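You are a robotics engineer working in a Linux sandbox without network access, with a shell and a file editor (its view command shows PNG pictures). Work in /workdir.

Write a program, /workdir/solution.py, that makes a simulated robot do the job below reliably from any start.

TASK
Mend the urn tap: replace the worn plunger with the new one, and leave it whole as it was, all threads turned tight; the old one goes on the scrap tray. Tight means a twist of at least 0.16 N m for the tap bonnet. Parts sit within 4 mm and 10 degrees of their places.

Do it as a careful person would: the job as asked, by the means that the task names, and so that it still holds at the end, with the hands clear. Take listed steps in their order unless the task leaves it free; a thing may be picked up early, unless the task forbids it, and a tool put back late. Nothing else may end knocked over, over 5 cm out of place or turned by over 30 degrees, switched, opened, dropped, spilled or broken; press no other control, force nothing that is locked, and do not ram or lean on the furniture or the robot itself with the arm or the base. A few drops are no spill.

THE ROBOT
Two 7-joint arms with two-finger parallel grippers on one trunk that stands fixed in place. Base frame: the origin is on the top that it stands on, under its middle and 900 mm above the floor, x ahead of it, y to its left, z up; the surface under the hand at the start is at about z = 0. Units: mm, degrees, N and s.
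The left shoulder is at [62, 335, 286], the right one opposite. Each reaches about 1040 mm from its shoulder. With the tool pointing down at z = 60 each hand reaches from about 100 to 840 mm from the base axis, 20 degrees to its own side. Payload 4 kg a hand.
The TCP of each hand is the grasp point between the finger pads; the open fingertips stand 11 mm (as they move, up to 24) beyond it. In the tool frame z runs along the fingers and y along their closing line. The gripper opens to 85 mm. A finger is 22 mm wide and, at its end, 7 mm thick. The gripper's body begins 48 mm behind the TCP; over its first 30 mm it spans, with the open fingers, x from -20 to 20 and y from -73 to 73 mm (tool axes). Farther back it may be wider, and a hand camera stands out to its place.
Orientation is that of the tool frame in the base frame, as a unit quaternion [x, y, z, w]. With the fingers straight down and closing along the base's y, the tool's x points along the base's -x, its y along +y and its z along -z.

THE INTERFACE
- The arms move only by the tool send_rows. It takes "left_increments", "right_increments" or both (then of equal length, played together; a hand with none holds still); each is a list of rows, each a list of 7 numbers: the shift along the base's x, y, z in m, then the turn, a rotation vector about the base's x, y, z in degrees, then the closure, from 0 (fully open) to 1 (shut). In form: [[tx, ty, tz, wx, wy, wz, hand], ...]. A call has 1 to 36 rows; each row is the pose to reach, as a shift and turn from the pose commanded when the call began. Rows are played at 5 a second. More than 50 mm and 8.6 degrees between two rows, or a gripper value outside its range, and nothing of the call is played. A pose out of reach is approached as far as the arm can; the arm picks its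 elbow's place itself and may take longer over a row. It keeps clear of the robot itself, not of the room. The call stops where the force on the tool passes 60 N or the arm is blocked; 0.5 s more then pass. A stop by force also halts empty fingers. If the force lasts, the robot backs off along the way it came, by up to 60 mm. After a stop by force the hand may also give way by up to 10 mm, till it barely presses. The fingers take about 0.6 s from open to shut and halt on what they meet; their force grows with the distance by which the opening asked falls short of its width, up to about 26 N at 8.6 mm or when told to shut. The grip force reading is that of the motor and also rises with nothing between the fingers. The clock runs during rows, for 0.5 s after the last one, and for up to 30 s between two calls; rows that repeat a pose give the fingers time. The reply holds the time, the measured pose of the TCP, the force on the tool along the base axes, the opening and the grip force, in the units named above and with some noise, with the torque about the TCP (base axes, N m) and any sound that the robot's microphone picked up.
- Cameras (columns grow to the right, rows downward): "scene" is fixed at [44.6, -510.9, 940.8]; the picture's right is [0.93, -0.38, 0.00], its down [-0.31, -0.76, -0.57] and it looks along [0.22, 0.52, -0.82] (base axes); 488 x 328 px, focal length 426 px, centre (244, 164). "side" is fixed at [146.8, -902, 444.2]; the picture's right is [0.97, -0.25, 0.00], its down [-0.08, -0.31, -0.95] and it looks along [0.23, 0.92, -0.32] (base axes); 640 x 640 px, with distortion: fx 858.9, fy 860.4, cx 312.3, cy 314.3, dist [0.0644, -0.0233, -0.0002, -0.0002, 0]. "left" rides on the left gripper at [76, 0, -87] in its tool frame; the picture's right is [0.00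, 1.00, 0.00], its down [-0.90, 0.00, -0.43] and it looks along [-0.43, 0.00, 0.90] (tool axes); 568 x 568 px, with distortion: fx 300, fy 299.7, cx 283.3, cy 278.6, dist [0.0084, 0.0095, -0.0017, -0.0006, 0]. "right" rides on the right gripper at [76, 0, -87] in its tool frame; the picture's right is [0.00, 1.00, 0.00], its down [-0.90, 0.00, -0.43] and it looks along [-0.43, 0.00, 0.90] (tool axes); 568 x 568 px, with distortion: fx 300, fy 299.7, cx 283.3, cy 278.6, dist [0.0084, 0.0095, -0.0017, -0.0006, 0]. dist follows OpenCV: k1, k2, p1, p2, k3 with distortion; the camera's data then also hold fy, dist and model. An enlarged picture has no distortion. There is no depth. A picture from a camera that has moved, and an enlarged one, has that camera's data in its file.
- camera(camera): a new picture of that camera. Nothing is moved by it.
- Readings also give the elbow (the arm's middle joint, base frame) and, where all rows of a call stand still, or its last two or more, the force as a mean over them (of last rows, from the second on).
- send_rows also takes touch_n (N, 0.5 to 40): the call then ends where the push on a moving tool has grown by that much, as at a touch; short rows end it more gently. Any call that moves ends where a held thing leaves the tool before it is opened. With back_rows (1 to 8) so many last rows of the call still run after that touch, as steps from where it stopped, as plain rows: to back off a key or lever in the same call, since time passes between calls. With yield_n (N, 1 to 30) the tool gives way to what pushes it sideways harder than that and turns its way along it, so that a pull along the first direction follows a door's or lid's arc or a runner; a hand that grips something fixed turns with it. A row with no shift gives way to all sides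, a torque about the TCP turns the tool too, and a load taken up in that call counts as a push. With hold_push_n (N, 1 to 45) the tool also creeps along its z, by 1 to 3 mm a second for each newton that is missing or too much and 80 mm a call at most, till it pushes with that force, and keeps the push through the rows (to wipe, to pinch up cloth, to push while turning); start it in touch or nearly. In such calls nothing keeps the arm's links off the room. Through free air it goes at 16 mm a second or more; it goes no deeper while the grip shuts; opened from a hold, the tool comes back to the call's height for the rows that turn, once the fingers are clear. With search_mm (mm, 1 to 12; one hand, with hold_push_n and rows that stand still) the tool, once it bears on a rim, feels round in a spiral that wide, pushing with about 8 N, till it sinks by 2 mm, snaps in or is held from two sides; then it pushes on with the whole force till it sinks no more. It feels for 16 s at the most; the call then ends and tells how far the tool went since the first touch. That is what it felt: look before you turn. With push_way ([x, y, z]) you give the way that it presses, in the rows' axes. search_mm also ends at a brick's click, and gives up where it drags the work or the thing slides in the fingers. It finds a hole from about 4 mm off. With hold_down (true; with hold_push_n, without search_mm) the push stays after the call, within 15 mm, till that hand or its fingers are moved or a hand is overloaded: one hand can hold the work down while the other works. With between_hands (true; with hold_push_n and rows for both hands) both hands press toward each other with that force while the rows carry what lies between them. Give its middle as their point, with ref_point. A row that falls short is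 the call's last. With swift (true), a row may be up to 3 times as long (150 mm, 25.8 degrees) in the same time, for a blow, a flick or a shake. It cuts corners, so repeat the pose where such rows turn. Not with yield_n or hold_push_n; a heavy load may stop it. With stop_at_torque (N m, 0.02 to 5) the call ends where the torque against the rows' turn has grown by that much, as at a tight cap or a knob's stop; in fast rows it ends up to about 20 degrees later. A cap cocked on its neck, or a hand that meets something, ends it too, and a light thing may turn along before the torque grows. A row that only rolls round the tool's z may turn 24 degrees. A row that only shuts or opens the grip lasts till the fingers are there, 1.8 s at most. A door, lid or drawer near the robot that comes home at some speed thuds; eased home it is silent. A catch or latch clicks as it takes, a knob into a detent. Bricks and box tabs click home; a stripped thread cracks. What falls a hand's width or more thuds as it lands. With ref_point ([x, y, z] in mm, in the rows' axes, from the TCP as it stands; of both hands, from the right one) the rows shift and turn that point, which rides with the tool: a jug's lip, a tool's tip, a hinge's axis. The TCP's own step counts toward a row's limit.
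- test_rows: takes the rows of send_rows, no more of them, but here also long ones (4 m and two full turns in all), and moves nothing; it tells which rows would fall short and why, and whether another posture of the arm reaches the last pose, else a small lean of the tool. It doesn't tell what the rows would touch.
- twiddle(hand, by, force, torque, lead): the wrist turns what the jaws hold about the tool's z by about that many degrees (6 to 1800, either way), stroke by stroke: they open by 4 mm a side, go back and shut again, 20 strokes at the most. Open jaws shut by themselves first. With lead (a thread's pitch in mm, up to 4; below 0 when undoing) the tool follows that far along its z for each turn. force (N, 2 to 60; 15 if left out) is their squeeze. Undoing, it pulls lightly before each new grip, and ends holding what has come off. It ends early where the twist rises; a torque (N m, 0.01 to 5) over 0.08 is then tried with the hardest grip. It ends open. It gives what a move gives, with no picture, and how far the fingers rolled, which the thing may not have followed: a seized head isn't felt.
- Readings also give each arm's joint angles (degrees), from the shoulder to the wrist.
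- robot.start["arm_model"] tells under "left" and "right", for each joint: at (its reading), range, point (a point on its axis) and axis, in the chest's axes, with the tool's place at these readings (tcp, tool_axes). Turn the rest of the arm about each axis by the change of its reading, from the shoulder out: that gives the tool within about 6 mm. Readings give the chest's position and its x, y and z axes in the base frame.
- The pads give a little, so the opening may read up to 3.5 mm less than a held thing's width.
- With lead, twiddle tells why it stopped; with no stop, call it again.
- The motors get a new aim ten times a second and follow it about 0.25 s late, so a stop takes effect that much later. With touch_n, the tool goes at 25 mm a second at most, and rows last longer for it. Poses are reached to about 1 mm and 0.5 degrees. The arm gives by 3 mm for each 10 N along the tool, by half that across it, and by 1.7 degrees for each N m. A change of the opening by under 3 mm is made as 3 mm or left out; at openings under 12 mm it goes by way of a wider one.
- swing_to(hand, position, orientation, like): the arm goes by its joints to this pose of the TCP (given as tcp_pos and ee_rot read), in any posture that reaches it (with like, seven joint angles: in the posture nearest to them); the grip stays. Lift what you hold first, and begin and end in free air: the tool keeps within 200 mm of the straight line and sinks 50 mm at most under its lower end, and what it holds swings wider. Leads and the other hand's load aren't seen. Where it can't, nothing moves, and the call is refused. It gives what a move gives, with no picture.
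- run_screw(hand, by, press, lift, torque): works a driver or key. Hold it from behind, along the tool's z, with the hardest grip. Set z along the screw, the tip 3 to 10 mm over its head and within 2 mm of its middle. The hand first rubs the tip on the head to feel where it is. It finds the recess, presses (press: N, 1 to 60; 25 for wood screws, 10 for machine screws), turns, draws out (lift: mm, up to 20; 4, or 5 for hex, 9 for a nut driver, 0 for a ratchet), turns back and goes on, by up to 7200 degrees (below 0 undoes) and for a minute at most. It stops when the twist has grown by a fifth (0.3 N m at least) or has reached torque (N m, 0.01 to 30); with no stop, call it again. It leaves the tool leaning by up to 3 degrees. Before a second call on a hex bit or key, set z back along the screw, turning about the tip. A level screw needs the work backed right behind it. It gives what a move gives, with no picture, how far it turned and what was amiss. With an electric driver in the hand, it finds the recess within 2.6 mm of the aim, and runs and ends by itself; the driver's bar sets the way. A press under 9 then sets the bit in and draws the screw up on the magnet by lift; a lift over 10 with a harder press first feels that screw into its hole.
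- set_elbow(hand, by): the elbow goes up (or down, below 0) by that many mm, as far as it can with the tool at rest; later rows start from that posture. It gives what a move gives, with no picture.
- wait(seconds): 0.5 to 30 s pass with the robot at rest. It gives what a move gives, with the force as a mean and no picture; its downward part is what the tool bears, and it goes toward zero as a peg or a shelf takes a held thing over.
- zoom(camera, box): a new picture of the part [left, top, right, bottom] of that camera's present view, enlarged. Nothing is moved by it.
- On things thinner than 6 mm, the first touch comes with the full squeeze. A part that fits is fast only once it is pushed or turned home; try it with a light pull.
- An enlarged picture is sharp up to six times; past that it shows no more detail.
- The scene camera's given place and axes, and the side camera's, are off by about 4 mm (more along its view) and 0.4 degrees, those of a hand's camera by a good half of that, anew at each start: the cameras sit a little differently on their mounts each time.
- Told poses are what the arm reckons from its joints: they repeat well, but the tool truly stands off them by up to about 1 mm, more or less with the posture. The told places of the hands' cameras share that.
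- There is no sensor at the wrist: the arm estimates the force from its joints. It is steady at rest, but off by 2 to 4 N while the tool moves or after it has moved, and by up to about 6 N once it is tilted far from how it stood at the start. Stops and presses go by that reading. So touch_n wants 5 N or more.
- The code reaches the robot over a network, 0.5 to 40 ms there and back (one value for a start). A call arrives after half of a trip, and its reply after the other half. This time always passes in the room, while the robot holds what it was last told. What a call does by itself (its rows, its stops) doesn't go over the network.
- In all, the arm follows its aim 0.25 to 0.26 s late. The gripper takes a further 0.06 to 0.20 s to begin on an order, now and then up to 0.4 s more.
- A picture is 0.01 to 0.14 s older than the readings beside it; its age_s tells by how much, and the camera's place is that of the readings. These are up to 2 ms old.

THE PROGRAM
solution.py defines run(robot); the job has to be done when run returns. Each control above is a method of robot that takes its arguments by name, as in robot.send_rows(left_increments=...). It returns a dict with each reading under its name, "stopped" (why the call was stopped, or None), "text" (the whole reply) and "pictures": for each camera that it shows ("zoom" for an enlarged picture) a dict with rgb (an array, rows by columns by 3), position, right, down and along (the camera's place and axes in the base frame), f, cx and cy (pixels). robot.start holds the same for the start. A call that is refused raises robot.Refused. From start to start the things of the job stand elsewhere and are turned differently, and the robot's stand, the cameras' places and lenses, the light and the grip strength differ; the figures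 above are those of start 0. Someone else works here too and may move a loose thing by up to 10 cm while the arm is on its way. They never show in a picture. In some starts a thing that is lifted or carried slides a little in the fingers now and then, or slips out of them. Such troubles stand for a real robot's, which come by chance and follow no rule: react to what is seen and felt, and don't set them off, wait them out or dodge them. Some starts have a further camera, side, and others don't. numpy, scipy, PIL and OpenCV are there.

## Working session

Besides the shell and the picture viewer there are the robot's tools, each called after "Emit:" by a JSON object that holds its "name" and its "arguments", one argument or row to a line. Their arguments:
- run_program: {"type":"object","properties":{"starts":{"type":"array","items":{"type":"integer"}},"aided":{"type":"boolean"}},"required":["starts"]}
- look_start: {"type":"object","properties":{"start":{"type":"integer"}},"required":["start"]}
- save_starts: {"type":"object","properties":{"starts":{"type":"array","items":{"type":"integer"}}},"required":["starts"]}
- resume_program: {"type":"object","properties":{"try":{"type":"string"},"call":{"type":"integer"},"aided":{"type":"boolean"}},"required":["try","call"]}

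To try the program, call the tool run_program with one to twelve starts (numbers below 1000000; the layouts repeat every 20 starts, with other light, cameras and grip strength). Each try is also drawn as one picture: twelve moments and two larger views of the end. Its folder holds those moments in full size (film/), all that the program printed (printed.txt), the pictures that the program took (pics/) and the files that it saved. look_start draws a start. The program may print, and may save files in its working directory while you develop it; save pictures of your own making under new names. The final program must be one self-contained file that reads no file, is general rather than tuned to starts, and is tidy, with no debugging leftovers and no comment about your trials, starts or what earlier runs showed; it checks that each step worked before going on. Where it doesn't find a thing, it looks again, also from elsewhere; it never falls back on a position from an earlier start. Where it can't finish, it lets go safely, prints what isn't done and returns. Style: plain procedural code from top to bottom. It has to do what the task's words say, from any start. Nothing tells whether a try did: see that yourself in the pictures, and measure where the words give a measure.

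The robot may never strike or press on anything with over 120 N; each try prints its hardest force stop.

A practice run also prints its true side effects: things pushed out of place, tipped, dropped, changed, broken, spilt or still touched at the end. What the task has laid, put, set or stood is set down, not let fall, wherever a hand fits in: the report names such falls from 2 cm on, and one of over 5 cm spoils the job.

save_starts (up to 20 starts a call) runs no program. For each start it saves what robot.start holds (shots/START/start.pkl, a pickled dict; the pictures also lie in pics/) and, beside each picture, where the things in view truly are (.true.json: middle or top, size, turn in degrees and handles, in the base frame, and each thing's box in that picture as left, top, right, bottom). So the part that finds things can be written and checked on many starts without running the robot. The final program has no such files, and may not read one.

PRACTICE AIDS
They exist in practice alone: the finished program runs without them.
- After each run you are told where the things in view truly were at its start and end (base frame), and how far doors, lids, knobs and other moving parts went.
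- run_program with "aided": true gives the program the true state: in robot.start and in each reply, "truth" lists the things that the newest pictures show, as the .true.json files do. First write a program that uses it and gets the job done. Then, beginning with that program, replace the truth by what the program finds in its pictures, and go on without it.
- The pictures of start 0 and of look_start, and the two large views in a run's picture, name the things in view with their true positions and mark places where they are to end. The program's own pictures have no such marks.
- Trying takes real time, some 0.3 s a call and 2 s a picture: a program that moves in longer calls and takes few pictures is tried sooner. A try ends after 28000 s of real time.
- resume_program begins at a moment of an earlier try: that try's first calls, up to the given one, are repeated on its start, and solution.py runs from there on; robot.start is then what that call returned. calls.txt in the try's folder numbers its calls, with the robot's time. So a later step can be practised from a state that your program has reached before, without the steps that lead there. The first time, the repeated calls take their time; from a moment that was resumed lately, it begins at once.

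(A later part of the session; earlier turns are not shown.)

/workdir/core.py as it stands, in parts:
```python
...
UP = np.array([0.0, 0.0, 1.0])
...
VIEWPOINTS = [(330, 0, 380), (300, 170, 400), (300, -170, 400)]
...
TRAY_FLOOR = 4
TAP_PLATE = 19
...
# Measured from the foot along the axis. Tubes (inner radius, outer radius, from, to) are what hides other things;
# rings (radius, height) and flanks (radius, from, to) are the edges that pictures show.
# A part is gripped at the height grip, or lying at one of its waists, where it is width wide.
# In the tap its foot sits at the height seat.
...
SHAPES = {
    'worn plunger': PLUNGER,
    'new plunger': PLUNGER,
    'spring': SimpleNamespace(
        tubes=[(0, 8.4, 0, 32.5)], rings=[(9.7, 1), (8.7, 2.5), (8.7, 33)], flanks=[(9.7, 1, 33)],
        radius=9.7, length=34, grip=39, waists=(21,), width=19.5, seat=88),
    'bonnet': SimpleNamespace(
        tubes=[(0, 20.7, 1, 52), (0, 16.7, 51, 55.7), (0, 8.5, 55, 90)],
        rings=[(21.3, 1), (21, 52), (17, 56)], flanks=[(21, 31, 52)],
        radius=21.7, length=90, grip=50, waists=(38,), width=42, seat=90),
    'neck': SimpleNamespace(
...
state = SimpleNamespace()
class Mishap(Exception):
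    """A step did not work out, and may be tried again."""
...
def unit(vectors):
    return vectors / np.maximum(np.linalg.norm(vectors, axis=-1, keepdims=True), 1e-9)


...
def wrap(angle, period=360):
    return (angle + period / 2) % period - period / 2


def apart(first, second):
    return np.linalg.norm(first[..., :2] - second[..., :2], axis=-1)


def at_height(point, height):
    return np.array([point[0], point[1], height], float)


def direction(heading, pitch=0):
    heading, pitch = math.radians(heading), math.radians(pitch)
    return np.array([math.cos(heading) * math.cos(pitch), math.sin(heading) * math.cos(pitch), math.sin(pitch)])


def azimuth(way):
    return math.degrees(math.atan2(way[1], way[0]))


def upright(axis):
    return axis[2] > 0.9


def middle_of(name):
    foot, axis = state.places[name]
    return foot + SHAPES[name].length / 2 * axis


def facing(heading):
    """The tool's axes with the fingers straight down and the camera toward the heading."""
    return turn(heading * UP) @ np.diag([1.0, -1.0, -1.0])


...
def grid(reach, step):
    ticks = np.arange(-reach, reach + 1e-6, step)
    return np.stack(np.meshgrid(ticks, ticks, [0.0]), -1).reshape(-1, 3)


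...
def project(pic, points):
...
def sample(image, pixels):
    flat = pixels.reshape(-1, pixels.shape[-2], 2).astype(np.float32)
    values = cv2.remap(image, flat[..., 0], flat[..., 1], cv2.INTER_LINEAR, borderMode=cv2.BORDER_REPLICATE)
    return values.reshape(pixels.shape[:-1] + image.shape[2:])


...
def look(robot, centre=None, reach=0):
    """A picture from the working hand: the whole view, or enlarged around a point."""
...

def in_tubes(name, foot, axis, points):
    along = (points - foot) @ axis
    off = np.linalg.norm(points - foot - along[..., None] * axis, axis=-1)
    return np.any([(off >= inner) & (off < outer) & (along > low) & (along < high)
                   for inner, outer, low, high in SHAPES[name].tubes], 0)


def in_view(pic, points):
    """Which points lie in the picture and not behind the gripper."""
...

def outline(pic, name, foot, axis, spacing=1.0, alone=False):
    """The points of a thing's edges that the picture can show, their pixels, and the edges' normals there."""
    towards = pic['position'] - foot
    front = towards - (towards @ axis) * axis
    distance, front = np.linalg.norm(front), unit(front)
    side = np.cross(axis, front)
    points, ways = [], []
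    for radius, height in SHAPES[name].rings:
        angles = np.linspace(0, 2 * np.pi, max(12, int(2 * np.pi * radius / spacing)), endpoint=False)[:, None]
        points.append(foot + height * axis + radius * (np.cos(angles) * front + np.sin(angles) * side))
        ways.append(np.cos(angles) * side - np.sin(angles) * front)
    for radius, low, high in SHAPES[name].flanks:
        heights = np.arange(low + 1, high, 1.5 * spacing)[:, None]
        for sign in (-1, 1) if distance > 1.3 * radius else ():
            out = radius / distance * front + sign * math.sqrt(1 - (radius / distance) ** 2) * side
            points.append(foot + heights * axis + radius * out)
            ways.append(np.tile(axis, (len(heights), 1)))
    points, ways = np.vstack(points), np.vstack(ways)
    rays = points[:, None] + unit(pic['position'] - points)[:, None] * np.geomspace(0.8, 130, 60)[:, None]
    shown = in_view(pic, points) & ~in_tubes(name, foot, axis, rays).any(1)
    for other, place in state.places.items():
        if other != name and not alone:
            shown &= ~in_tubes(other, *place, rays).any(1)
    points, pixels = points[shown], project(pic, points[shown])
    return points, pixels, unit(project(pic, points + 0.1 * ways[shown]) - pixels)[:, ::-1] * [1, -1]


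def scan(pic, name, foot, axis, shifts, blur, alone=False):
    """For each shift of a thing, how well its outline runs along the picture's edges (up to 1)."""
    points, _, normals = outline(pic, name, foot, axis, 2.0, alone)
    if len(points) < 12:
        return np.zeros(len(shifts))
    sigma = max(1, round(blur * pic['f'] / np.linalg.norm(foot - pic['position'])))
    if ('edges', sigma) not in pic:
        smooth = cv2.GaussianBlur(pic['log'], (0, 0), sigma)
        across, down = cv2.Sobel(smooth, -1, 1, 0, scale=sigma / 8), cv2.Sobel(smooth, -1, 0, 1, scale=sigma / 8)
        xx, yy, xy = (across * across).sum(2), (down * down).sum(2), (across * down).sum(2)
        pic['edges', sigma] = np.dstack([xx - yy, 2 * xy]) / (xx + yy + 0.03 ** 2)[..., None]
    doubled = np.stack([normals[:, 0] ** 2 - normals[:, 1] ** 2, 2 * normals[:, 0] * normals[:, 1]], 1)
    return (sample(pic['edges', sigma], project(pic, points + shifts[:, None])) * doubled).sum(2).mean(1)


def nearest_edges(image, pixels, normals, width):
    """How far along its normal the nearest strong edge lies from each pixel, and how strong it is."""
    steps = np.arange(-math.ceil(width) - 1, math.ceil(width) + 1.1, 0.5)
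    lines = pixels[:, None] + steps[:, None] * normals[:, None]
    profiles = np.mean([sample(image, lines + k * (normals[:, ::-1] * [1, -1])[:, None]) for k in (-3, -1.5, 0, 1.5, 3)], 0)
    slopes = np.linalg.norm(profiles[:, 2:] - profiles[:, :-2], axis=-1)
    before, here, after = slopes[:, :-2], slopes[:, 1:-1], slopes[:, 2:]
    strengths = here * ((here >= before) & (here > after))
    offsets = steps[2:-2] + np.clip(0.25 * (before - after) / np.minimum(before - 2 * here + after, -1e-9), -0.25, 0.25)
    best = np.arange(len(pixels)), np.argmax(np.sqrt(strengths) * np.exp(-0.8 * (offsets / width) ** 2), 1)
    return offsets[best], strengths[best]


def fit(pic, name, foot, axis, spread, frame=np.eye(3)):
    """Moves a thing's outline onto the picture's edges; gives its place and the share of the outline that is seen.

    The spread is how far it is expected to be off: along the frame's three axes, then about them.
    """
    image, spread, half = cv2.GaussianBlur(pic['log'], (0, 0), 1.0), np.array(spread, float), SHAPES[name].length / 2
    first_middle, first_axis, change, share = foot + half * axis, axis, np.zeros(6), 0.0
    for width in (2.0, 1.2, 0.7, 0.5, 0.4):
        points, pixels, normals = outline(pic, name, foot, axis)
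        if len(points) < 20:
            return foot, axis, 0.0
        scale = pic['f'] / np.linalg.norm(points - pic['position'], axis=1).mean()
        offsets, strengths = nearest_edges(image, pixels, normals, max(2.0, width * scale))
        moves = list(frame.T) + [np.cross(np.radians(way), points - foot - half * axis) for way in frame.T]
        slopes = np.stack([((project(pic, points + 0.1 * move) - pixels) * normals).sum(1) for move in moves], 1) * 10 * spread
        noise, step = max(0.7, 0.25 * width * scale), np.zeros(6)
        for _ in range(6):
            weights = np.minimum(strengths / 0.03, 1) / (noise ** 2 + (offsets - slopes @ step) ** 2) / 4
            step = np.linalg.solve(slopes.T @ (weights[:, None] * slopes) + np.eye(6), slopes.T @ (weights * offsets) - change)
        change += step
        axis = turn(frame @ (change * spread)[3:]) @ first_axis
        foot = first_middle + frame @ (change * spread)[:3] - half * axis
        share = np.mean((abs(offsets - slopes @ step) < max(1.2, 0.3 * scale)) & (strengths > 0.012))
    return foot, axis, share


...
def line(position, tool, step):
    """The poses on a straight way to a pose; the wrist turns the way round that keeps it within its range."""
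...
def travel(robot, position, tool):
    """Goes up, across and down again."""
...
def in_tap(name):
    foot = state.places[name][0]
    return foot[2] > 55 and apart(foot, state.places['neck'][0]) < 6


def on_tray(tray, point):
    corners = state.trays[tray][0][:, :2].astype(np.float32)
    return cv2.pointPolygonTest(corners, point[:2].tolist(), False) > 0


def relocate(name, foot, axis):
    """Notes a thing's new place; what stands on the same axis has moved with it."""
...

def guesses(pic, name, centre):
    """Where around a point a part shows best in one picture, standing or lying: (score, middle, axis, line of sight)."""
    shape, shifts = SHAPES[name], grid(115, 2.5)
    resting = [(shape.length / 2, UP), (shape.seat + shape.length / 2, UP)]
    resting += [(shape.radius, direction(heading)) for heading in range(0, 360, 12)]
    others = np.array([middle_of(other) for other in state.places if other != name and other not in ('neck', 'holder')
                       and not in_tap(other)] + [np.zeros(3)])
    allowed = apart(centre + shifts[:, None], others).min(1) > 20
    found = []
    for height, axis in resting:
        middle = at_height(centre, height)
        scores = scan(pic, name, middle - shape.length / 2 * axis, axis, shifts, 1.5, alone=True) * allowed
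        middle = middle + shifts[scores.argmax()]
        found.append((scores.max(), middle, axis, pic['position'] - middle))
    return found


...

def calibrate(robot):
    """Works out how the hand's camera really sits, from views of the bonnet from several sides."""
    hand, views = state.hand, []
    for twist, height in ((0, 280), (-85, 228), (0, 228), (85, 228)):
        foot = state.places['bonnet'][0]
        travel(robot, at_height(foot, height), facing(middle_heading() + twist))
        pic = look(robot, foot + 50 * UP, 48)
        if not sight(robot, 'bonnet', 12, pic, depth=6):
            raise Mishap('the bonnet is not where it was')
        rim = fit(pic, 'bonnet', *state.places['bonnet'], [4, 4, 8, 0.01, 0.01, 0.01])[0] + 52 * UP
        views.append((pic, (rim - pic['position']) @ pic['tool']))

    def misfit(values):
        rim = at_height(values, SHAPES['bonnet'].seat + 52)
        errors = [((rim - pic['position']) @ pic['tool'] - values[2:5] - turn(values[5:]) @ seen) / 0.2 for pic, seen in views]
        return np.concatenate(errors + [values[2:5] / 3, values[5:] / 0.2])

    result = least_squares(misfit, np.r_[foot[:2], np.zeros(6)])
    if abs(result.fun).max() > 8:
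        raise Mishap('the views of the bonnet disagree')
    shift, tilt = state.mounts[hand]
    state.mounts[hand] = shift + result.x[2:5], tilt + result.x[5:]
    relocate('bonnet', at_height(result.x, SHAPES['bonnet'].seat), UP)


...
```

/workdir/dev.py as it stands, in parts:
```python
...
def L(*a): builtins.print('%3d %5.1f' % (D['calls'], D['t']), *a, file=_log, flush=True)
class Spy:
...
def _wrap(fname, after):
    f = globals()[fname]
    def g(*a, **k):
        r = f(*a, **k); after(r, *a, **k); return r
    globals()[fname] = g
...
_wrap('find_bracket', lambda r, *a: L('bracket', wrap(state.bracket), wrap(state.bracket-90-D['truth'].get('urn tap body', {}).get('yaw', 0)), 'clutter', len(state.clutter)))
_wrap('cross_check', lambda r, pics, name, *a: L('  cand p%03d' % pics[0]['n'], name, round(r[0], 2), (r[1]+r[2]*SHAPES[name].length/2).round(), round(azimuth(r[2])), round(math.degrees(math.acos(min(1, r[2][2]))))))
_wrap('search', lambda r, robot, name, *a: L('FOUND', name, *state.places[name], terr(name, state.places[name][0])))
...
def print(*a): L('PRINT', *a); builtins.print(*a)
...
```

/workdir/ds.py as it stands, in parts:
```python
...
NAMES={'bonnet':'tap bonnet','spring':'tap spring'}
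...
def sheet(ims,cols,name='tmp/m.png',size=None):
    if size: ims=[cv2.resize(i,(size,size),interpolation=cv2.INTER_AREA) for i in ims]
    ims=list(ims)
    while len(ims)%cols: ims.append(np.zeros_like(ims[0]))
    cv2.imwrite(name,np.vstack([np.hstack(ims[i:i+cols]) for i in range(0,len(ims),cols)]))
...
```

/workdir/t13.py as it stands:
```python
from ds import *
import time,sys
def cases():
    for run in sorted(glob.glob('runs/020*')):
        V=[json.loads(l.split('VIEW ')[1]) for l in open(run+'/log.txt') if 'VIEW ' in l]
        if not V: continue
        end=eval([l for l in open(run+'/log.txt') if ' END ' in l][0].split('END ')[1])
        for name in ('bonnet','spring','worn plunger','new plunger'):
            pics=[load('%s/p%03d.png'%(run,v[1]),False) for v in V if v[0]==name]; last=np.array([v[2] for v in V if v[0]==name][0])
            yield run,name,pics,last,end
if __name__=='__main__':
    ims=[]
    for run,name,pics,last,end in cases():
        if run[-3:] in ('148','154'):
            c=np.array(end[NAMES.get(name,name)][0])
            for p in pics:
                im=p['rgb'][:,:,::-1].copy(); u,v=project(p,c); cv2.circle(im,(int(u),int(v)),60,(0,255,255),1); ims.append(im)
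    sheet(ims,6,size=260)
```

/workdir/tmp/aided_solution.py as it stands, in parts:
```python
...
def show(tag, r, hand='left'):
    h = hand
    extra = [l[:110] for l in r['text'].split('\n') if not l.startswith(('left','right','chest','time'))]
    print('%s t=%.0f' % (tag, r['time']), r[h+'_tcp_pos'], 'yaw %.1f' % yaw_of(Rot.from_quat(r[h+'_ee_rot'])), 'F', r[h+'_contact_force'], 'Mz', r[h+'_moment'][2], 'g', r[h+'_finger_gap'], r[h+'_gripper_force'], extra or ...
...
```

View /workdir/tmp/m.png

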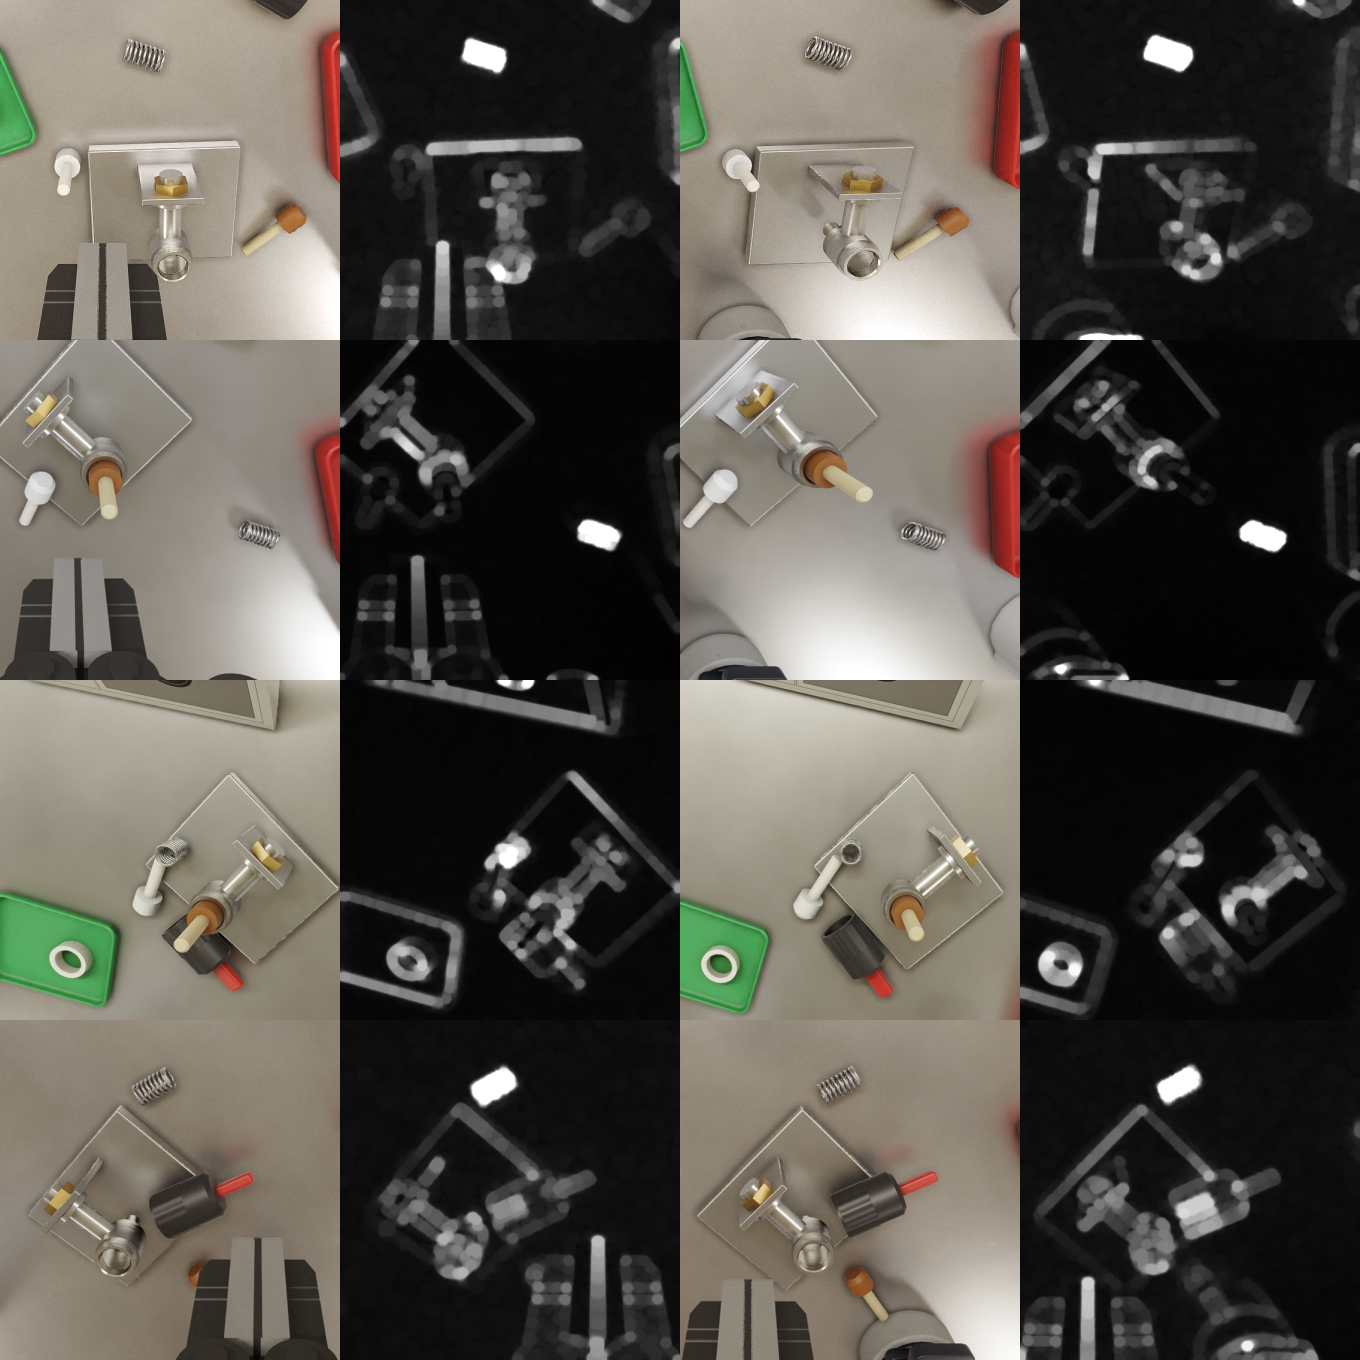

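```bash
cd /workdir && python3 - <<'EOF'
s=open('core.py').read()

# model: rough flanks
s=s.replace('''# rings (radius, height) and flanks (radius, from, to) are the edges that pictures show.
''','''# rings (radius, height) and flanks (radius, from, to) are the edges that pictures show; rough flanks are less exact.
''')
s=s.replace('''        rings=[(21.3, 1), (21, 52), (17, 56)], flanks=[(21, 31, 52)],
''','''        rings=[(21.3, 1), (21, 52), (17, 56)], flanks=[(21, 31, 52)], rough_flanks=[(21.4, 2, 30), (6, 60, 88)],
''')
s=s.replace('''(0, 8.5, 55, 90)],''','''(0, 5.5, 55, 90)],''') if False else s

a=s.index('def outline('); b=s.index('def nearest_edges(')
s=s[:a]+'''def outline(pic, name, foot, axis, spacing=1.0, alone=False):
    """The points of a thing's edges that the picture can show, their pixels, and the edges' normals there."""
    shape, towards = SHAPES[name], pic['position'] - foot
    front = towards - (towards @ axis) * axis
    distance, front = np.linalg.norm(front), unit(front)
    side = np.cross(axis, front)
    points, ways = [], []
    for radius, height in shape.rings:
        angles = np.linspace(0, 2 * np.pi, max(12, int(2 * np.pi * radius / spacing)), endpoint=False)[:, None]
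        points.append(foot + height * axis + radius * (np.cos(angles) * front + np.sin(angles) * side))
        ways.append(np.cos(angles) * side - np.sin(angles) * front)
    for radius, low, high in shape.flanks + ([] if upright(axis) else vars(shape).get('rough_flanks', [])):
        heights = np.arange(low + 1, high, 1.5 * spacing)[:, None]
        for sign in (-1, 1) if distance > 1.3 * radius else ():
            out = radius / distance * front + sign * math.sqrt(1 - (radius / distance) ** 2) * side
            points.append(foot + heights * axis + radius * out)
            ways.append(np.tile(axis, (len(heights), 1)))
    points, ways = np.vstack(points), np.vstack(ways)
    rays = points[:, None] + unit(pic['position'] - points)[:, None] * np.geomspace(0.8, 130, 60)[:, None]
    shown = ~in_tubes(name, foot, axis, rays).any(1)
    if not alone:
        shown &= in_view(pic, points)
        for other in state.places.keys() - {name}:
            shown &= ~in_tubes(other, *state.places[other], rays).any(1)
    points, pixels = points[shown], project(pic, points[shown])
    return points, pixels, unit(project(pic, points + 0.1 * ways[shown]) - pixels)[:, ::-1] * [1, -1]


def canvas(pic, name, foot, axis):
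    """The image in which a thing's edges are sought: a lying spring has none, but shows as a patch of fine stripes."""
    if name != 'spring' or upright(axis):
        return 'log'
    if 'stripes' not in pic:
        grey, scale = pic['log'].mean(2), pic['f'] / np.linalg.norm(foot - pic['position'])
        fine = abs(cv2.GaussianBlur(grey, (0, 0), 0.4 * scale) - cv2.GaussianBlur(grey, (0, 0), 1.2 * scale))
        disc = cv2.getStructuringElement(cv2.MORPH_ELLIPSE, (int(9 * scale) | 1,) * 2)
        pic['stripes'] = np.dstack([cv2.morphologyEx(cv2.GaussianBlur(fine, (0, 0), 1.2 * scale), cv2.MORPH_OPEN, disc)] * 3)
    return 'stripes'


def scan(pic, name, foot, axis, shifts, blur, alone=False):
    """For each shift of a thing, how well its outline runs along an enlarged picture's edges (up to 1)."""
    points, _, normals = outline(pic, name, foot, axis, 3.0 if alone else 2.0, alone)
    if len(points) < 12:
        return np.zeros(len(shifts))
    key = layer, sigma = canvas(pic, name, foot, axis), max(1, round(blur * pic['f'] / np.linalg.norm(foot - pic['position'])))
    if key not in pic:
        smooth = cv2.GaussianBlur(pic[layer], (0, 0), sigma)
        across, down = cv2.Sobel(smooth, -1, 1, 0, scale=sigma / 8), cv2.Sobel(smooth, -1, 0, 1, scale=sigma / 8)
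        xx, yy, xy = (across * across).sum(2), (down * down).sum(2), (across * down).sum(2)
        pic[key] = np.dstack([xx - yy, 2 * xy]) / (xx + yy + 0.03 ** 2)[..., None]
    x, y, depth = np.float32(pic['axes'] @ (points - pic['position']).T)[:, None] + np.float32(pic['axes'] @ shifts.T)[..., None]
    edges = cv2.remap(pic[key], float(pic['cx']) + float(pic['f']) * x / depth, float(pic['cy']) + float(pic['f']) * y / depth, cv2.INTER_LINEAR)
    doubled = np.stack([normals[:, 0] ** 2 - normals[:, 1] ** 2, 2 * normals[:, 0] * normals[:, 1]], 1)
    return edges.reshape(len(shifts), -1) @ np.float32(doubled).ravel() / len(points)


'''+s[b:]
s=s.replace('''    image, spread, half = cv2.GaussianBlur(pic['log'], (0, 0), 1.0), np.array(spread, float), SHAPES[name].length / 2
''','''    image = cv2.GaussianBlur(pic[canvas(pic, name, foot, axis)], (0, 0), 1.0)
    spread, half = np.array(spread, float), SHAPES[name].length / 2
''')
s=s.replace('''        tubes=[(0, 20.7, 1, 52), (0, 16.7, 51, 55.7), (0, 8.5, 55, 90)],''','''        tubes=[(0, 20.7, 1, 52), (0, 16.7, 51, 55.7), (0, 8.5, 55, 90)],''')
s=s.replace("(6, 60, 88)]","(6, 60, 88)]")

a=s.index('def guesses('); b=s.index('def calibrate(')
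s=s[:a]+'''def best_shift(pics, name, middle, axis, shifts, blur):
    """The shift at which a part agrees best with several pictures, away from the other parts: (score, middle, axis)."""
    foot = middle - SHAPES[name].length / 2 * axis
    scores = np.mean([scan(pic, name, foot, axis, shifts, blur, alone=True) for pic in pics], 0)
    for other in state.places.keys() - {name, 'neck', 'holder'}:
        if not in_tap(other):
            scores *= apart(middle + shifts, middle_of(other)) > 18
    return scores.max(), middle + shifts[scores.argmax()], axis


def guesses(pics, name, centre):
    """The likeliest ways in which a part lies, leans or stands around a point."""
    shape, found = SHAPES[name], []
    for heading in np.arange(0, 360, 7.5):
        for rise, pitch in ((0, -4), (TAP_PLATE, -4), (10, -25), (10, 20)):
            found.append(best_shift(pics, name, at_height(centre, shape.radius + rise), direction(heading, pitch), grid(130, 2.5), 1.3))
    for spot in centre + grid(104, 52):
        for floor in (2, TAP_PLATE, 66, 79, 92):
            found.append(best_shift(pics, name, at_height(spot, floor + shape.length / 2), UP, grid(26, 2), 1.3))
    distinct = []
    for _, middle, axis in sorted(found, key=lambda guess: -guess[0]):
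        if all(np.linalg.norm(middle - other) > 12 or axis @ way < 0.9 for other, way in distinct):
            distinct.append((middle, axis))
    return distinct[:12]


def refine(pics, name, middle, axis):
    """Improves a guess in ever smaller steps; gives a score and the place."""
    for step, blur in ((2, 1.3), (1, 0.8), (0.5, 0.8)):
        shifts = (grid(2 * step, step) + np.arange(-3, 4)[:, None, None] * step * UP).reshape(-1, 3)
        heading, pitch = azimuth(axis), math.degrees(math.asin(axis[2]))
        axes = [UP] if upright(axis) else [direction(heading + swing, pitch + 1.5 * dip) for swing, dip, _ in grid(3 * step, 3 * step)]
        score, middle, axis = max((best_shift(pics, name, middle, way, shifts, blur) for way in axes), key=lambda guess: guess[0])
    foot = middle - SHAPES[name].length / 2 * axis
    if 'plunger' in name and foot[2] < 55:
        orange = np.mean([is_orange(sample(pic['rgb'], project(pic, foot + 16 * axis + grid(8, 2)))) for pic in pics])
        score *= (orange > 0.12) == (name == 'worn plunger')
    return score, foot, axis


def search(robot, name, last):
    """Looks for a part from several viewpoints, first around its last place and then farther off."""
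    found = []
    centres = [centre for centre in at_height(last, 0) + grid(200, 200) if -30 < centre[0] < 650 and abs(centre[1]) < 560]
    for centre in sorted(centres, key=lambda centre: apart(centre, last)):
        pics = []
        for viewpoint in VIEWPOINTS:
            travel(robot, np.array(viewpoint) + [0, np.clip(centre[1], -200, 200) / 2, 0], facing(0))
            pics.append(look(robot, centre + 40 * UP, 150))
        found += [refine(pics, name, *guess) for guess in guesses(pics, name, centre)]
        score, foot, axis = max(found, key=lambda guess: guess[0])
        if score > 0.44:
            break
    if score < 0.3:
        raise Mishap('the %s is not to be found' % name)
    if upright(axis):
        on_a_tray = any(on_tray(tray, foot) for tray in state.trays)
        floor = min((TRAY_FLOOR * on_a_tray, TAP_PLATE, SHAPES[name].seat), key=lambda height: abs(height - foot[2]))
        foot = at_height(foot, floor if abs(floor - foot[2]) < 4.5 else foot[2])
        if foot[2] > 55:
            relocate('neck', at_height(foot, 0), UP)
        elif name == 'new plunger' and 'spares' in state.trays and on_tray('spares', foot):
            state.places['holder'] = foot, UP
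    state.places[name] = foot, axis


'''+s[b:]
s=s.replace('''def in_tubes(''','''def is_orange(rgb):
    red, green, blue = np.moveaxis(rgb.astype(float), -1, 0)
    return (red > 1.3 * green + 5) & (green > 1.35 * blue + 5)


def in_tubes(''')
open('core.py','w').write(s)
d=open('dev.py').read()
d=d.replace("_wrap('cross_check'","_wrap('refine'").replace("""lambda r, pics, name, *a: L('  cand p%03d'""","""lambda r, pics, name, *a: r[0] > 0.3 and L('  cand p%03d'""")
open('dev.py','w').write(d)
EOF
cat > t18.py <<'EOF'
from t13 import *
for k,(run,name,pics,last,end) in enumerate(cases()):
    if k%2!=int(sys.argv[1]): continue
    t0=time.time(); c,yaw,tilt=end[NAMES.get(name,name)]; c=np.array(c); shape=SHAPES[name]
    state.places={o:(np.array(end[NAMES.get(o,o)][0])-UP*SHAPES[o].length/2,UP) for o in ('bonnet','spring','worn plunger','new plunger') if o!=name}
    state.places['neck']=np.array([900.,0,0]),UP
    centre=at_height(last,0)
    R=sorted([refine(pics,name,*g) for g in guesses(pics,name,centre)],key=lambda r:-r[0])
    mid=lambda r:r[1]+r[2]*shape.length/2
    ok=lambda r: np.linalg.norm(mid(r)-c)<6 and abs(math.degrees(math.acos(r[2][2]))-tilt)<12
    f=lambda r:'%.2f %s h%d t%d'%(r[0],(mid(r)-c).round(),azimuth(r[2]),math.degrees(math.acos(r[2][2])))
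    print(run[-3:],name,tilt,'OK ' if ok(R[0]) else 'BAD',[f(r) for r in R if ok(r)][:1],[f(r) for r in R if not ok(r)][:1],[f(r) for r in R if apart(mid(r),c)>40][:1],'%.0fs'%(time.time()-t0),flush=True)
EOF
(OMP_NUM_THREADS=1 python3 t18.py 0 > tmp/a.txt 2>&1 &  OMP_NUM_THREADS=1 python3 t18.py 1 > tmp/b.txt 2>&1; wait); cat tmp/a.txt tmp/b.txt
```

```text
142 bonnet 90 BAD [] ['0.38 [-154.   64.    5.] h1 t106'] ['0.38 [-154.   64.    5.] h1 t106'] 9s
142 worn plunger 98 OK  ['0.54 [ 1. -0. -1.] h138 t98'] ['0.40 [ 5. -0.  7.] h139 t101'] ['0.00 [ 69. -81.   6.] h-99 t128'] 7s
148 bonnet 90 OK  ['0.55 [ 1. -3. -1.] h69 t91'] ['0.51 [-12. -37.  -0.] h-110 t89'] ['0.32 [-38.  51.  -2.] h142 t94'] 9s
148 worn plunger 0 OK  ['0.67 [ 1. -2.  0.] h0 t0'] ['0.38 [ -8.  -3. -18.] h0 t0'] ['0.21 [110. -67. -28.] h0 t0'] 7s
151 bonnet 90 BAD [] ['0.38 [28. 21. -1.] h36 t91'] ['0.37 [  4. 127.  16.] h0 t0'] 10s
151 worn plunger 1 OK  ['0.81 [-1. -1.  1.] h0 t0'] ['0.31 [ -8.  20. -22.] h0 t0'] ['0.28 [-43.  39. -90.] h-144 t96'] 7s
154 bonnet 91 OK  ['0.61 [-1. -0. -0.] h-64 t94'] ['0.52 [-16.  33.   2.] h115 t87'] ['0.31 [ 26.  53. -13.] h-139 t108'] 7s
154 worn plunger 98 OK  ['0.51 [ 1. -0.  1.] h-147 t100'] ['0.35 [6. 1. 9.] h-145 t99'] ['0.00 [139. 102.  28.] h0 t0'] 5s
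142 spring 90 BAD ['0.27 [2. 1. 3.] h-106 t89'] ['0.32 [-156. -147.    2.] h0 t0'] ['0.32 [-156. -147.    2.] h0 t0'] 5s
142 new plunger 0 OK  ['0.76 [1. 0. 0.] h0 t0'] ['0.38 [ 0. -0. 14.] h0 t0'] ['0.38 [ 52.  95. -25.] h106 t130'] 7s
148 spring 90 BAD ['0.23 [ 4. -1.  5.] h72 t89'] ['0.33 [ 8.  7. 14.] h0 t0'] ['0.32 [ 82. 176.  70.] h0 t0'] 5s
148 new plunger 120 OK  ['0.67 [-1. -2. -1.] h159 t121'] ['0.35 [-18. 112.  -7.] h-160 t115'] ['0.35 [-18. 112.  -7.] h-160 t115'] 7s
151 spring 0 OK  ['0.47 [-3.  1. -4.] h0 t0'] ['0.45 [-3.  1. -6.] h0 t0'] ['0.33 [-54.  15.  -4.] h0 t0'] 5s
151 new plunger 70 OK  ['0.54 [-1. -0.  2.] h-33 t72'] ['0.35 [-115.  105.   -4.] h106 t126'] ['0.35 [-115.  105.   -4.] h106 t126'] 7s
154 spring 90 BAD ['0.21 [ 1. -2.  3.] h119 t98'] ['0.32 [  6. -11.  10.] h0 t0'] ['0.30 [-141.  -77.   84.] h0 t0'] 4s
154 new plunger 0 OK  ['0.45 [ 1. -1.  0.] h0 t0'] ['0.40 [ 3. -4.  4.] h0 t0'] ['0.30 [-43. -13. -36.] h118 t109'] 8s
```

```bash
cd /workdir && sed -i 's/(0, 8.5, 55, 90)\],/(0, 5.5, 55, 90)],/' core.py && cat > t19.py <<'EOF'
from t13 import *
ims=[]
for run,name,pics,last,end in cases():
    if name!='spring' or run[-3:]=='151': continue
    c,yaw,tilt=end['tap spring']; c=np.array(c); state.places={}
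    best=max((best_shift(pics,name,c,direction(h),grid(3,1),1.3) for h in range(0,180,3)),key=lambda g:g[0]); print(best)
    foot=best[1]-17*best[2]
    for p in pics:
        pts,pix,nn=outline(p,name,foot,best[2],3.0,True)
        for im in (p['rgb'][:,:,::-1].copy(),np.clip(p['stripes']*1500,0,255).astype(np.uint8)):
            u,v=project(p,c); big=cv2.resize(cv2.getRectSubPix(im,(100,100),(float(u),float(v))),(240,240),interpolation=cv2.INTER_CUBIC)
            for q,n in zip(pix,nn):
                a=((q-[u,v])*2.4+120); cv2.line(big,tuple((a-3*n).astype(int)),tuple((a+3*n).astype(int)),(0,0,255),1)
            ims.append(big)
sheet(ims,6)
EOF
python3 t19.py
```

```text
(np.float32(0.36825457), array([314., -33.,   9.]), array([0.26, 0.97, 0.  ]))
(np.float32(0.3783592), array([ 166., -178.,    9.]), array([0.31, 0.95, 0.  ]))
(np.float32(0.30569926), array([286.,  93.,   9.]), array([-0.5 ,  0.87,  0.  ]))
```

View /workdir/tmp/m.png

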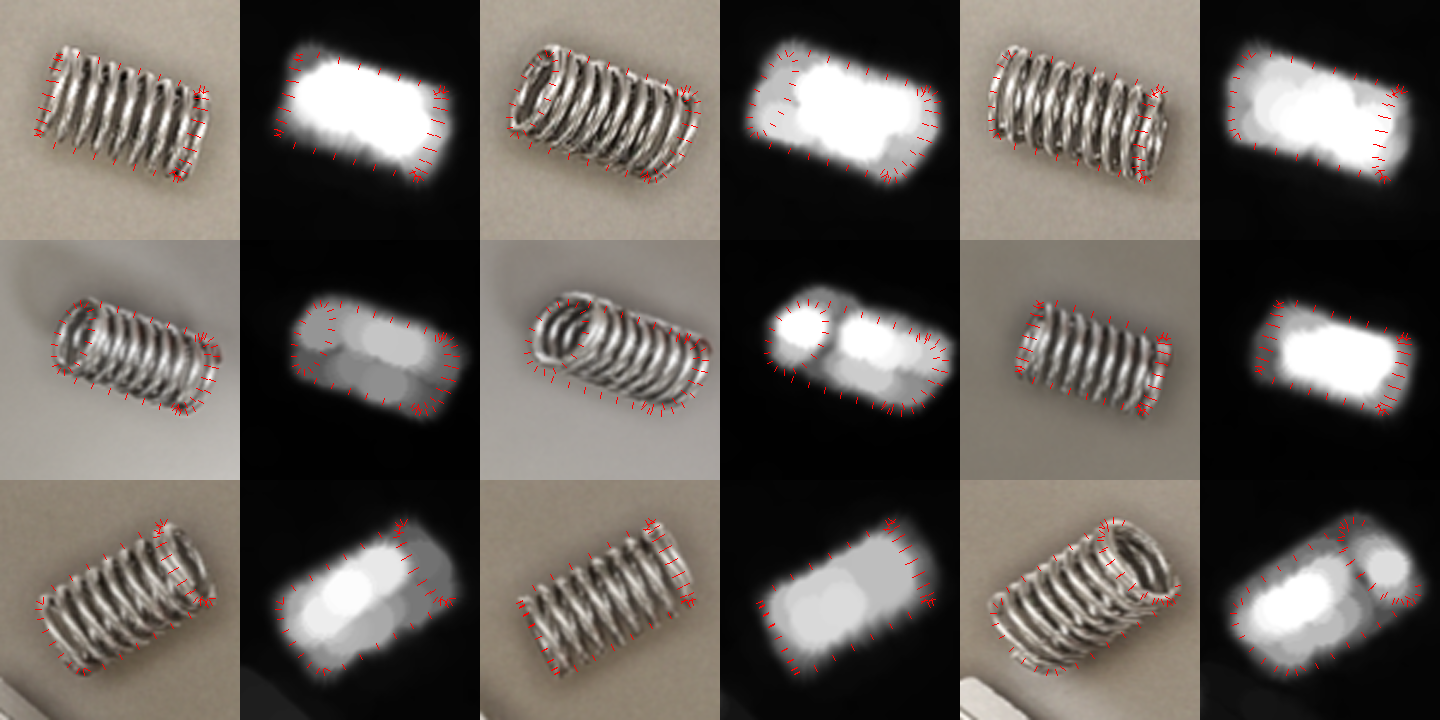

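```bash
cd /workdir && python3 - <<'EOF'
s=open('core.py').read()
s=s.replace('''        pic['stripes'] = np.dstack([cv2.morphologyEx(cv2.GaussianBlur(fine, (0, 0), 1.2 * scale), cv2.MORPH_OPEN, disc)] * 3)
''','''        fine = cv2.morphologyEx(cv2.GaussianBlur(fine, (0, 0), 1.2 * scale), cv2.MORPH_OPEN, disc)
        pic['stripes'] = np.dstack([3 * np.clip(fine, 0.04, 0.08)] * 3)
''')
s=s.replace('''        angles = np.linspace(0, 2 * np.pi, max(12, int(2 * np.pi * radius / spacing)), endpoint=False)[:, None]
''','''        angles = np.linspace(0, 2 * np.pi, max(12, int(2 * np.pi * radius / spacing)), endpoint=False)
        angles = angles[abs(np.sin(angles)) * distance < 0.88 * np.linalg.norm(towards), None]
''')
open('core.py','w').write(s)
EOF
(OMP_NUM_THREADS=1 python3 t18.py 0 > tmp/a.txt 2>&1 &  OMP_NUM_THREADS=1 python3 t18.py 1 > tmp/b.txt 2>&1; wait); cat tmp/a.txt tmp/b.txt
```

```text
142 bonnet 90 BAD [] ['0.37 [-161.  110.   -6.] h3 t103'] ['0.37 [-161.  110.   -6.] h3 t103'] 8s
142 worn plunger 98 OK  ['0.60 [ 1. -0. -1.] h138 t98'] ['0.33 [10.  1. 10.] h109 t61'] ['0.00 [ 66. -81.   4.] h82 t56'] 6s
148 bonnet 90 OK  ['0.62 [ 1. -3. -1.] h67 t91'] ['0.49 [-14. -37.  -1.] h-112 t89'] ['0.33 [-111.  165.  -10.] h46 t96'] 9s
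148 worn plunger 0 OK  ['0.67 [ 1. -2.  0.] h0 t0'] ['0.38 [ -8.  -3. -18.] h0 t0'] ['0.00 [ -20.   70. -104.] h46 t96'] 6s
151 bonnet 90 BAD [] ['0.41 [27. 21. -2.] h34 t94'] ['0.37 [  4. 127.  16.] h0 t0'] 9s
151 worn plunger 1 OK  ['0.81 [-1. -1.  1.] h0 t0'] ['0.33 [-45.  38. -90.] h-145 t103'] ['0.33 [-45.  38. -90.] h-145 t103'] 6s
154 bonnet 91 OK  ['0.68 [-1. -1.  1.] h-64 t91'] ['0.51 [-17.  32.   3.] h115 t87'] ['0.30 [ 52.  82. -28.] h48 t94'] 6s
154 worn plunger 98 OK  ['0.53 [ 0. -1.  2.] h-147 t98'] ['0.00 [124.  49.  -2.] h136 t91'] ['0.00 [124.  49.  -2.] h136 t91'] 5s
142 spring 90 OK  ['0.43 [2. 1. 1.] h73 t89'] ['0.38 [ 2. -1.  6.] h67 t58'] ['0.32 [-156. -147.    2.] h0 t0'] 4s
142 new plunger 0 OK  ['0.76 [1. 0. 0.] h0 t0'] ['0.38 [ 0. -0. 14.] h0 t0'] ['0.38 [ 52.  95. -25.] h106 t130'] 6s
148 spring 90 BAD ['0.30 [ 4. -1.  4.] h70 t89'] ['0.35 [ 5. -3. 10.] h60 t58'] ['0.32 [ 82. 176.  70.] h0 t0'] 4s
148 new plunger 120 OK  ['0.67 [-1. -2. -1.] h159 t121'] ['0.35 [-17. 112.  -6.] h-159 t115'] ['0.35 [-17. 112.  -6.] h-159 t115'] 6s
151 spring 0 OK  ['0.47 [-3.  1. -4.] h0 t0'] ['0.45 [-3.  1. -6.] h0 t0'] ['0.33 [-54.  15.  -4.] h0 t0'] 4s
151 new plunger 70 OK  ['0.54 [-1. -0.  2.] h-33 t72'] ['0.35 [-72.  89. -16.] h165 t85'] ['0.35 [-72.  89. -16.] h165 t85'] 6s
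154 spring 90 OK  ['0.34 [ 0. -1. -0.] h-63 t82'] ['0.32 [  6. -11.  10.] h0 t0'] ['0.30 [-141.  -77.   84.] h0 t0'] 4s
154 new plunger 0 OK  ['0.45 [ 1. -1.  0.] h0 t0'] ['0.40 [ 3. -4.  4.] h0 t0'] ['0.30 [-43. -13. -36.] h118 t109'] 7s
```

```bash
cd /workdir && grep -h "CLOSE\|DROP" runs/018*/log.txt | cut -c1-150 | head -60; python3 - <<'EOF'
from t13 import *
import core
S=[(run,pics,np.array(end['tap spring'][0]),end['tap spring'][1]) for run,name,pics,last,end in cases() if name=='spring' and run[-3:]!='151']
state.places={}
def mk(lo,hi,op,sg,cl=0):
    def canvas(pic,name,foot,axis):
        if 'stripes' not in pic:
            grey, scale = pic['log'].mean(2), pic['f'] / np.linalg.norm(foot - pic['position'])
            fine = abs(cv2.GaussianBlur(grey, (0, 0), 0.4 * scale) - cv2.GaussianBlur(grey, (0, 0), 1.2 * scale))
            disc = cv2.getStructuringElement(cv2.MORPH_ELLIPSE, (int(op * scale) | 1,) * 2)
            fine = cv2.morphologyEx(cv2.GaussianBlur(fine, (0, 0), sg * scale), cv2.MORPH_OPEN, disc)
            pic['stripes']=np.dstack([np.clip(fine,lo,hi)/(hi-lo)*.4]*3)
        return 'stripes'
    core.canvas=canvas
for rings in ([(9.7, 1), (8.7, 2.5), (8.7, 33)],[(9.5,0.5),(9.5,33.5)],[(7,0),(7,34)]):
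  SHAPES['spring'].rings=rings
  for par in ((.04,.08,9,1.2),(.03,.06,9,1.2),(.03,.06,12,1.2),(.04,.06,6,1.0),(.035,.05,13,1.0)):
    mk(*par); out=[]
    for run,pics,c,yaw in S:
        for p in pics:
            for k in [k for k in p if k=='stripes' or isinstance(k,tuple)]: del p[k]
        sh=(grid(5,1)+np.arange(-6,7,2)[:,None,None]*UP).reshape(-1,3)
        b=max((best_shift(pics,'spring',c,direction(yaw+90+h),sh,1.0) for h in range(-12,13,4)),key=lambda g:g[0])
        f=max((best_shift(pics,'spring',c*[1,1,0]+[0,0,z],direction(h),(g:=grid(130,2.5))[np.linalg.norm(g,axis=1)>30],1.3) for h in range(0,180,15) for z in (10,29)),key=lambda g:g[0])
        out.append('%.2f %s h%d f%.2f'%(b[0],(b[1]-c).round(),wrap(azimuth(b[2])-yaw-90,180),f[0]))
    print(len(rings),rings[0],par,out)
EOF
```

```text
156 251.2 DROP bonnet [217.  36. 163.] ([117.0, 0.0, 21.0], -97.0, 90)
158 252.2 DROP spring [208.  32. 163.] ([209.0, 32.0, 17.0], -71.0, 0)
160 253.3 DROP worn plunger [269. -28. 125.] ([206.0, -20.0, 10.0], -85.0, 98)
162 254.3 DROP new plunger [275. 146. 125.] ([283.0, 210.0, 19.0], -15.0, 76)
168 259.2 CLOSE spring 30
173 262.5 CLOSE worn plunger 31
178 267.1 CLOSE new plunger 32
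154 235.7 DROP bonnet [212.  52. 163.] ([122.0, 98.0, 21.0], -41.0, 90)
156 236.7 DROP spring [173.  45. 163.] ([173.0, 45.0, 17.0], -27.0, 0)
158 237.7 DROP worn plunger [248. -35. 125.] ([248.0, -35.0, 36.0], -63.0, 0)
160 238.8 DROP new plunger [319. 232. 124.] ([378.0, 259.0, 10.0], -72.0, 98)
166 244.0 CLOSE bonnet 30
171 247.8 CLOSE spring 31
176 251.5 CLOSE worn plunger 32
181 256.4 CLOSE new plunger 33
150 232.4 DROP bonnet [394. -18. 162.] ([457.0, -27.0, 21.0], 55.0, 90)
152 233.4 DROP spring [417. -46. 162.] ([418.0, -46.0, 17.0], -28.0, 0)
154 234.4 DROP worn plunger [281. -75. 124.] ([282.0, -74.0, 36.0], -35.0, 0)
156 235.5 DROP new plunger [311. 171. 125.] ([310.0, 172.0, 36.0], -51.0, 0)
162 240.4 CLOSE spring 30
167 244.3 CLOSE worn plunger 31
172 249.2 CLOSE new plunger 32
154 249.5 DROP bonnet [331. -54. 164.] ([331.0, -54.0, 64.0], -15.0, 0)
156 250.5 DROP spring [319. -53. 163.] ([174.0, -40.0, 9.0], 86.0, 90)
158 251.6 DROP worn plunger [ 339. -188.  125.] ([320.0, -216.0, 26.0], -133.0, 59)
160 252.6 DROP new plunger [314.  62. 125.] ([273.0, 116.0, 16.0], -139.0, 81)
166 258.0 CLOSE bonnet 30
171 261.9 CLOSE spring 31
176 266.5 CLOSE worn plunger 32
181 271.4 CLOSE new plunger 33
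153 236.0 DROP bonnet [434.  19. 163.] ([434.0, 19.0, 45.0], -22.0, 0)
155 237.0 DROP spring [312. -59. 162.] ([259.0, -61.0, 17.0], -13.0, 180)
157 238.1 DROP worn plunger [ 259. -296.  124.] ([276.0, -336.0, 14.0], -160.0, 98)
159 239.1 DROP new plunger [334. -17. 124.] ([286.0, 57.0, 9.0], 57.0, 97)
165 244.1 CLOSE bonnet 30
170 248.2 CLOSE spring 31
175 252.1 CLOSE new plunger 32
151 231.7 DROP bonnet [322. -37. 162.] ([401.0, -100.0, 21.0], 47.0, 90)
153 232.7 DROP spring [284. -12. 162.] ([282.0, -11.0, 17.0], -139.0, 0)
155 233.8 DROP worn plunger [ 307. -122.  125.] ([248.0, -162.0, 10.0], 50.0, 98)
157 234.8 DROP new plunger [281. 127. 124.] ([329.0, 130.0, 16.0], 138.0, 82)
163 239.9 CLOSE bonnet 30
168 244.1 CLOSE spring 31
173 248.1 CLOSE worn plunger 32
178 252.9 CLOSE new plunger 33
3 (9.7, 1) (0.04, 0.08, 9, 1.2) ['0.60 [2. 0. 2.] h0 f0.17', '0.58 [ 2. -4.  0.] h0 f0.16', '0.66 [ 0.  0. -2.] h0 f0.27']
3 (9.7, 1) (0.03, 0.06, 9, 1.2) ['0.60 [2. 0. 2.] h0 f0.23', '0.55 [ 3. -3.  2.] h0 f0.16', '0.65 [ 0.  0. -2.] h0 f0.28']
3 (9.7, 1) (0.03, 0.06, 12, 1.2) ['0.58 [2. 0. 4.] h0 f0.17', '0.56 [ 3. -3.  2.] h0 f0.16', '0.63 [ 0.  0. -2.] h0 f0.28']
3 (9.7, 1) (0.04, 0.06, 6, 1.0) ['0.62 [2. 0. 2.] h0 f0.28', '0.53 [ 3. -3.  2.] h0 f0.16', '0.65 [ 0.  0. -2.] h0 f0.26']
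3 (9.7, 1) (0.035, 0.05, 13, 1.0) ['0.57 [2. 0. 4.] h0 f0.17', '0.54 [ 4. -2.  4.] h0 f0.16', '0.60 [ 0.  0. -2.] h0 f0.27']
2 (9.5, 0.5) (0.04, 0.08, 9, 1.2) ['0.69 [1. 0. 0.] h0 f0.25', '0.64 [ 3. -3.  2.] h0 f0.19', '0.64 [ 0. -1. -2.] h-4 f0.17']
2 (9.5, 0.5) (0.03, 0.06, 9, 1.2) ['0.71 [2. 0. 2.] h0 f0.26', '0.64 [ 3. -3.  2.] h0 f0.19', '0.66 [ 0. -1.  0.] h-4 f0.21']
2 (9.5, 0.5) (0.03, 0.06, 12, 1.2) ['0.68 [2. 0. 2.] h0 f0.25', '0.63 [ 3. -3.  2.] h0 f0.19', '0.64 [ 0. -1.  0.] h-4 f0.20']
2 (9.5, 0.5) (0.04, 0.06, 6, 1.0) ['0.72 [1. 0. 0.] h0 f0.26', '0.62 [ 3. -3.  2.] h0 f0.19', '0.68 [ 1. -2.  0.] h0 f0.19']
2 (9.5, 0.5) (0.035, 0.05, 13, 1.0) ['0.66 [2. 0. 2.] h4 f0.25', '0.62 [ 3. -3.  2.] h0 f0.19', '0.62 [ 0. -1.  0.] h-4 f0.20']
2 (7, 0) (0.04, 0.08, 9, 1.2) ['0.82 [ 1.  0. -2.] h0 f0.23', '0.65 [ 4. -2.  6.] h0 f0.21', '0.69 [ 0. -1.  0.] h-4 f0.24']
2 (7, 0) (0.03, 0.06, 9, 1.2) ['0.82 [2. 0. 0.] h0 f0.28', '0.63 [ 4. -2.  6.] h0 f0.21', '0.73 [ 1. -2.  2.] h0 f0.29']
2 (7, 0) (0.03, 0.06, 12, 1.2) ['0.81 [2. 0. 0.] h0 f0.24', '0.63 [ 4. -2.  6.] h0 f0.20', '0.72 [ 1. -2.  2.] h-4 f0.29']
2 (7, 0) (0.04, 0.06, 6, 1.0) ['0.83 [ 1.  0. -2.] h0 f0.24', '0.62 [ 4. -2.  6.] h4 f0.21', '0.70 [ 1. -2.  2.] h0 f0.27']
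2 (7, 0) (0.035, 0.05, 13, 1.0) ['0.80 [ 1.  0. -2.] h0 f0.23', '0.62 [ 3. -2.  2.] h4 f0.20', '0.70 [ 1. -2.  2.] h-4 f0.28']
```

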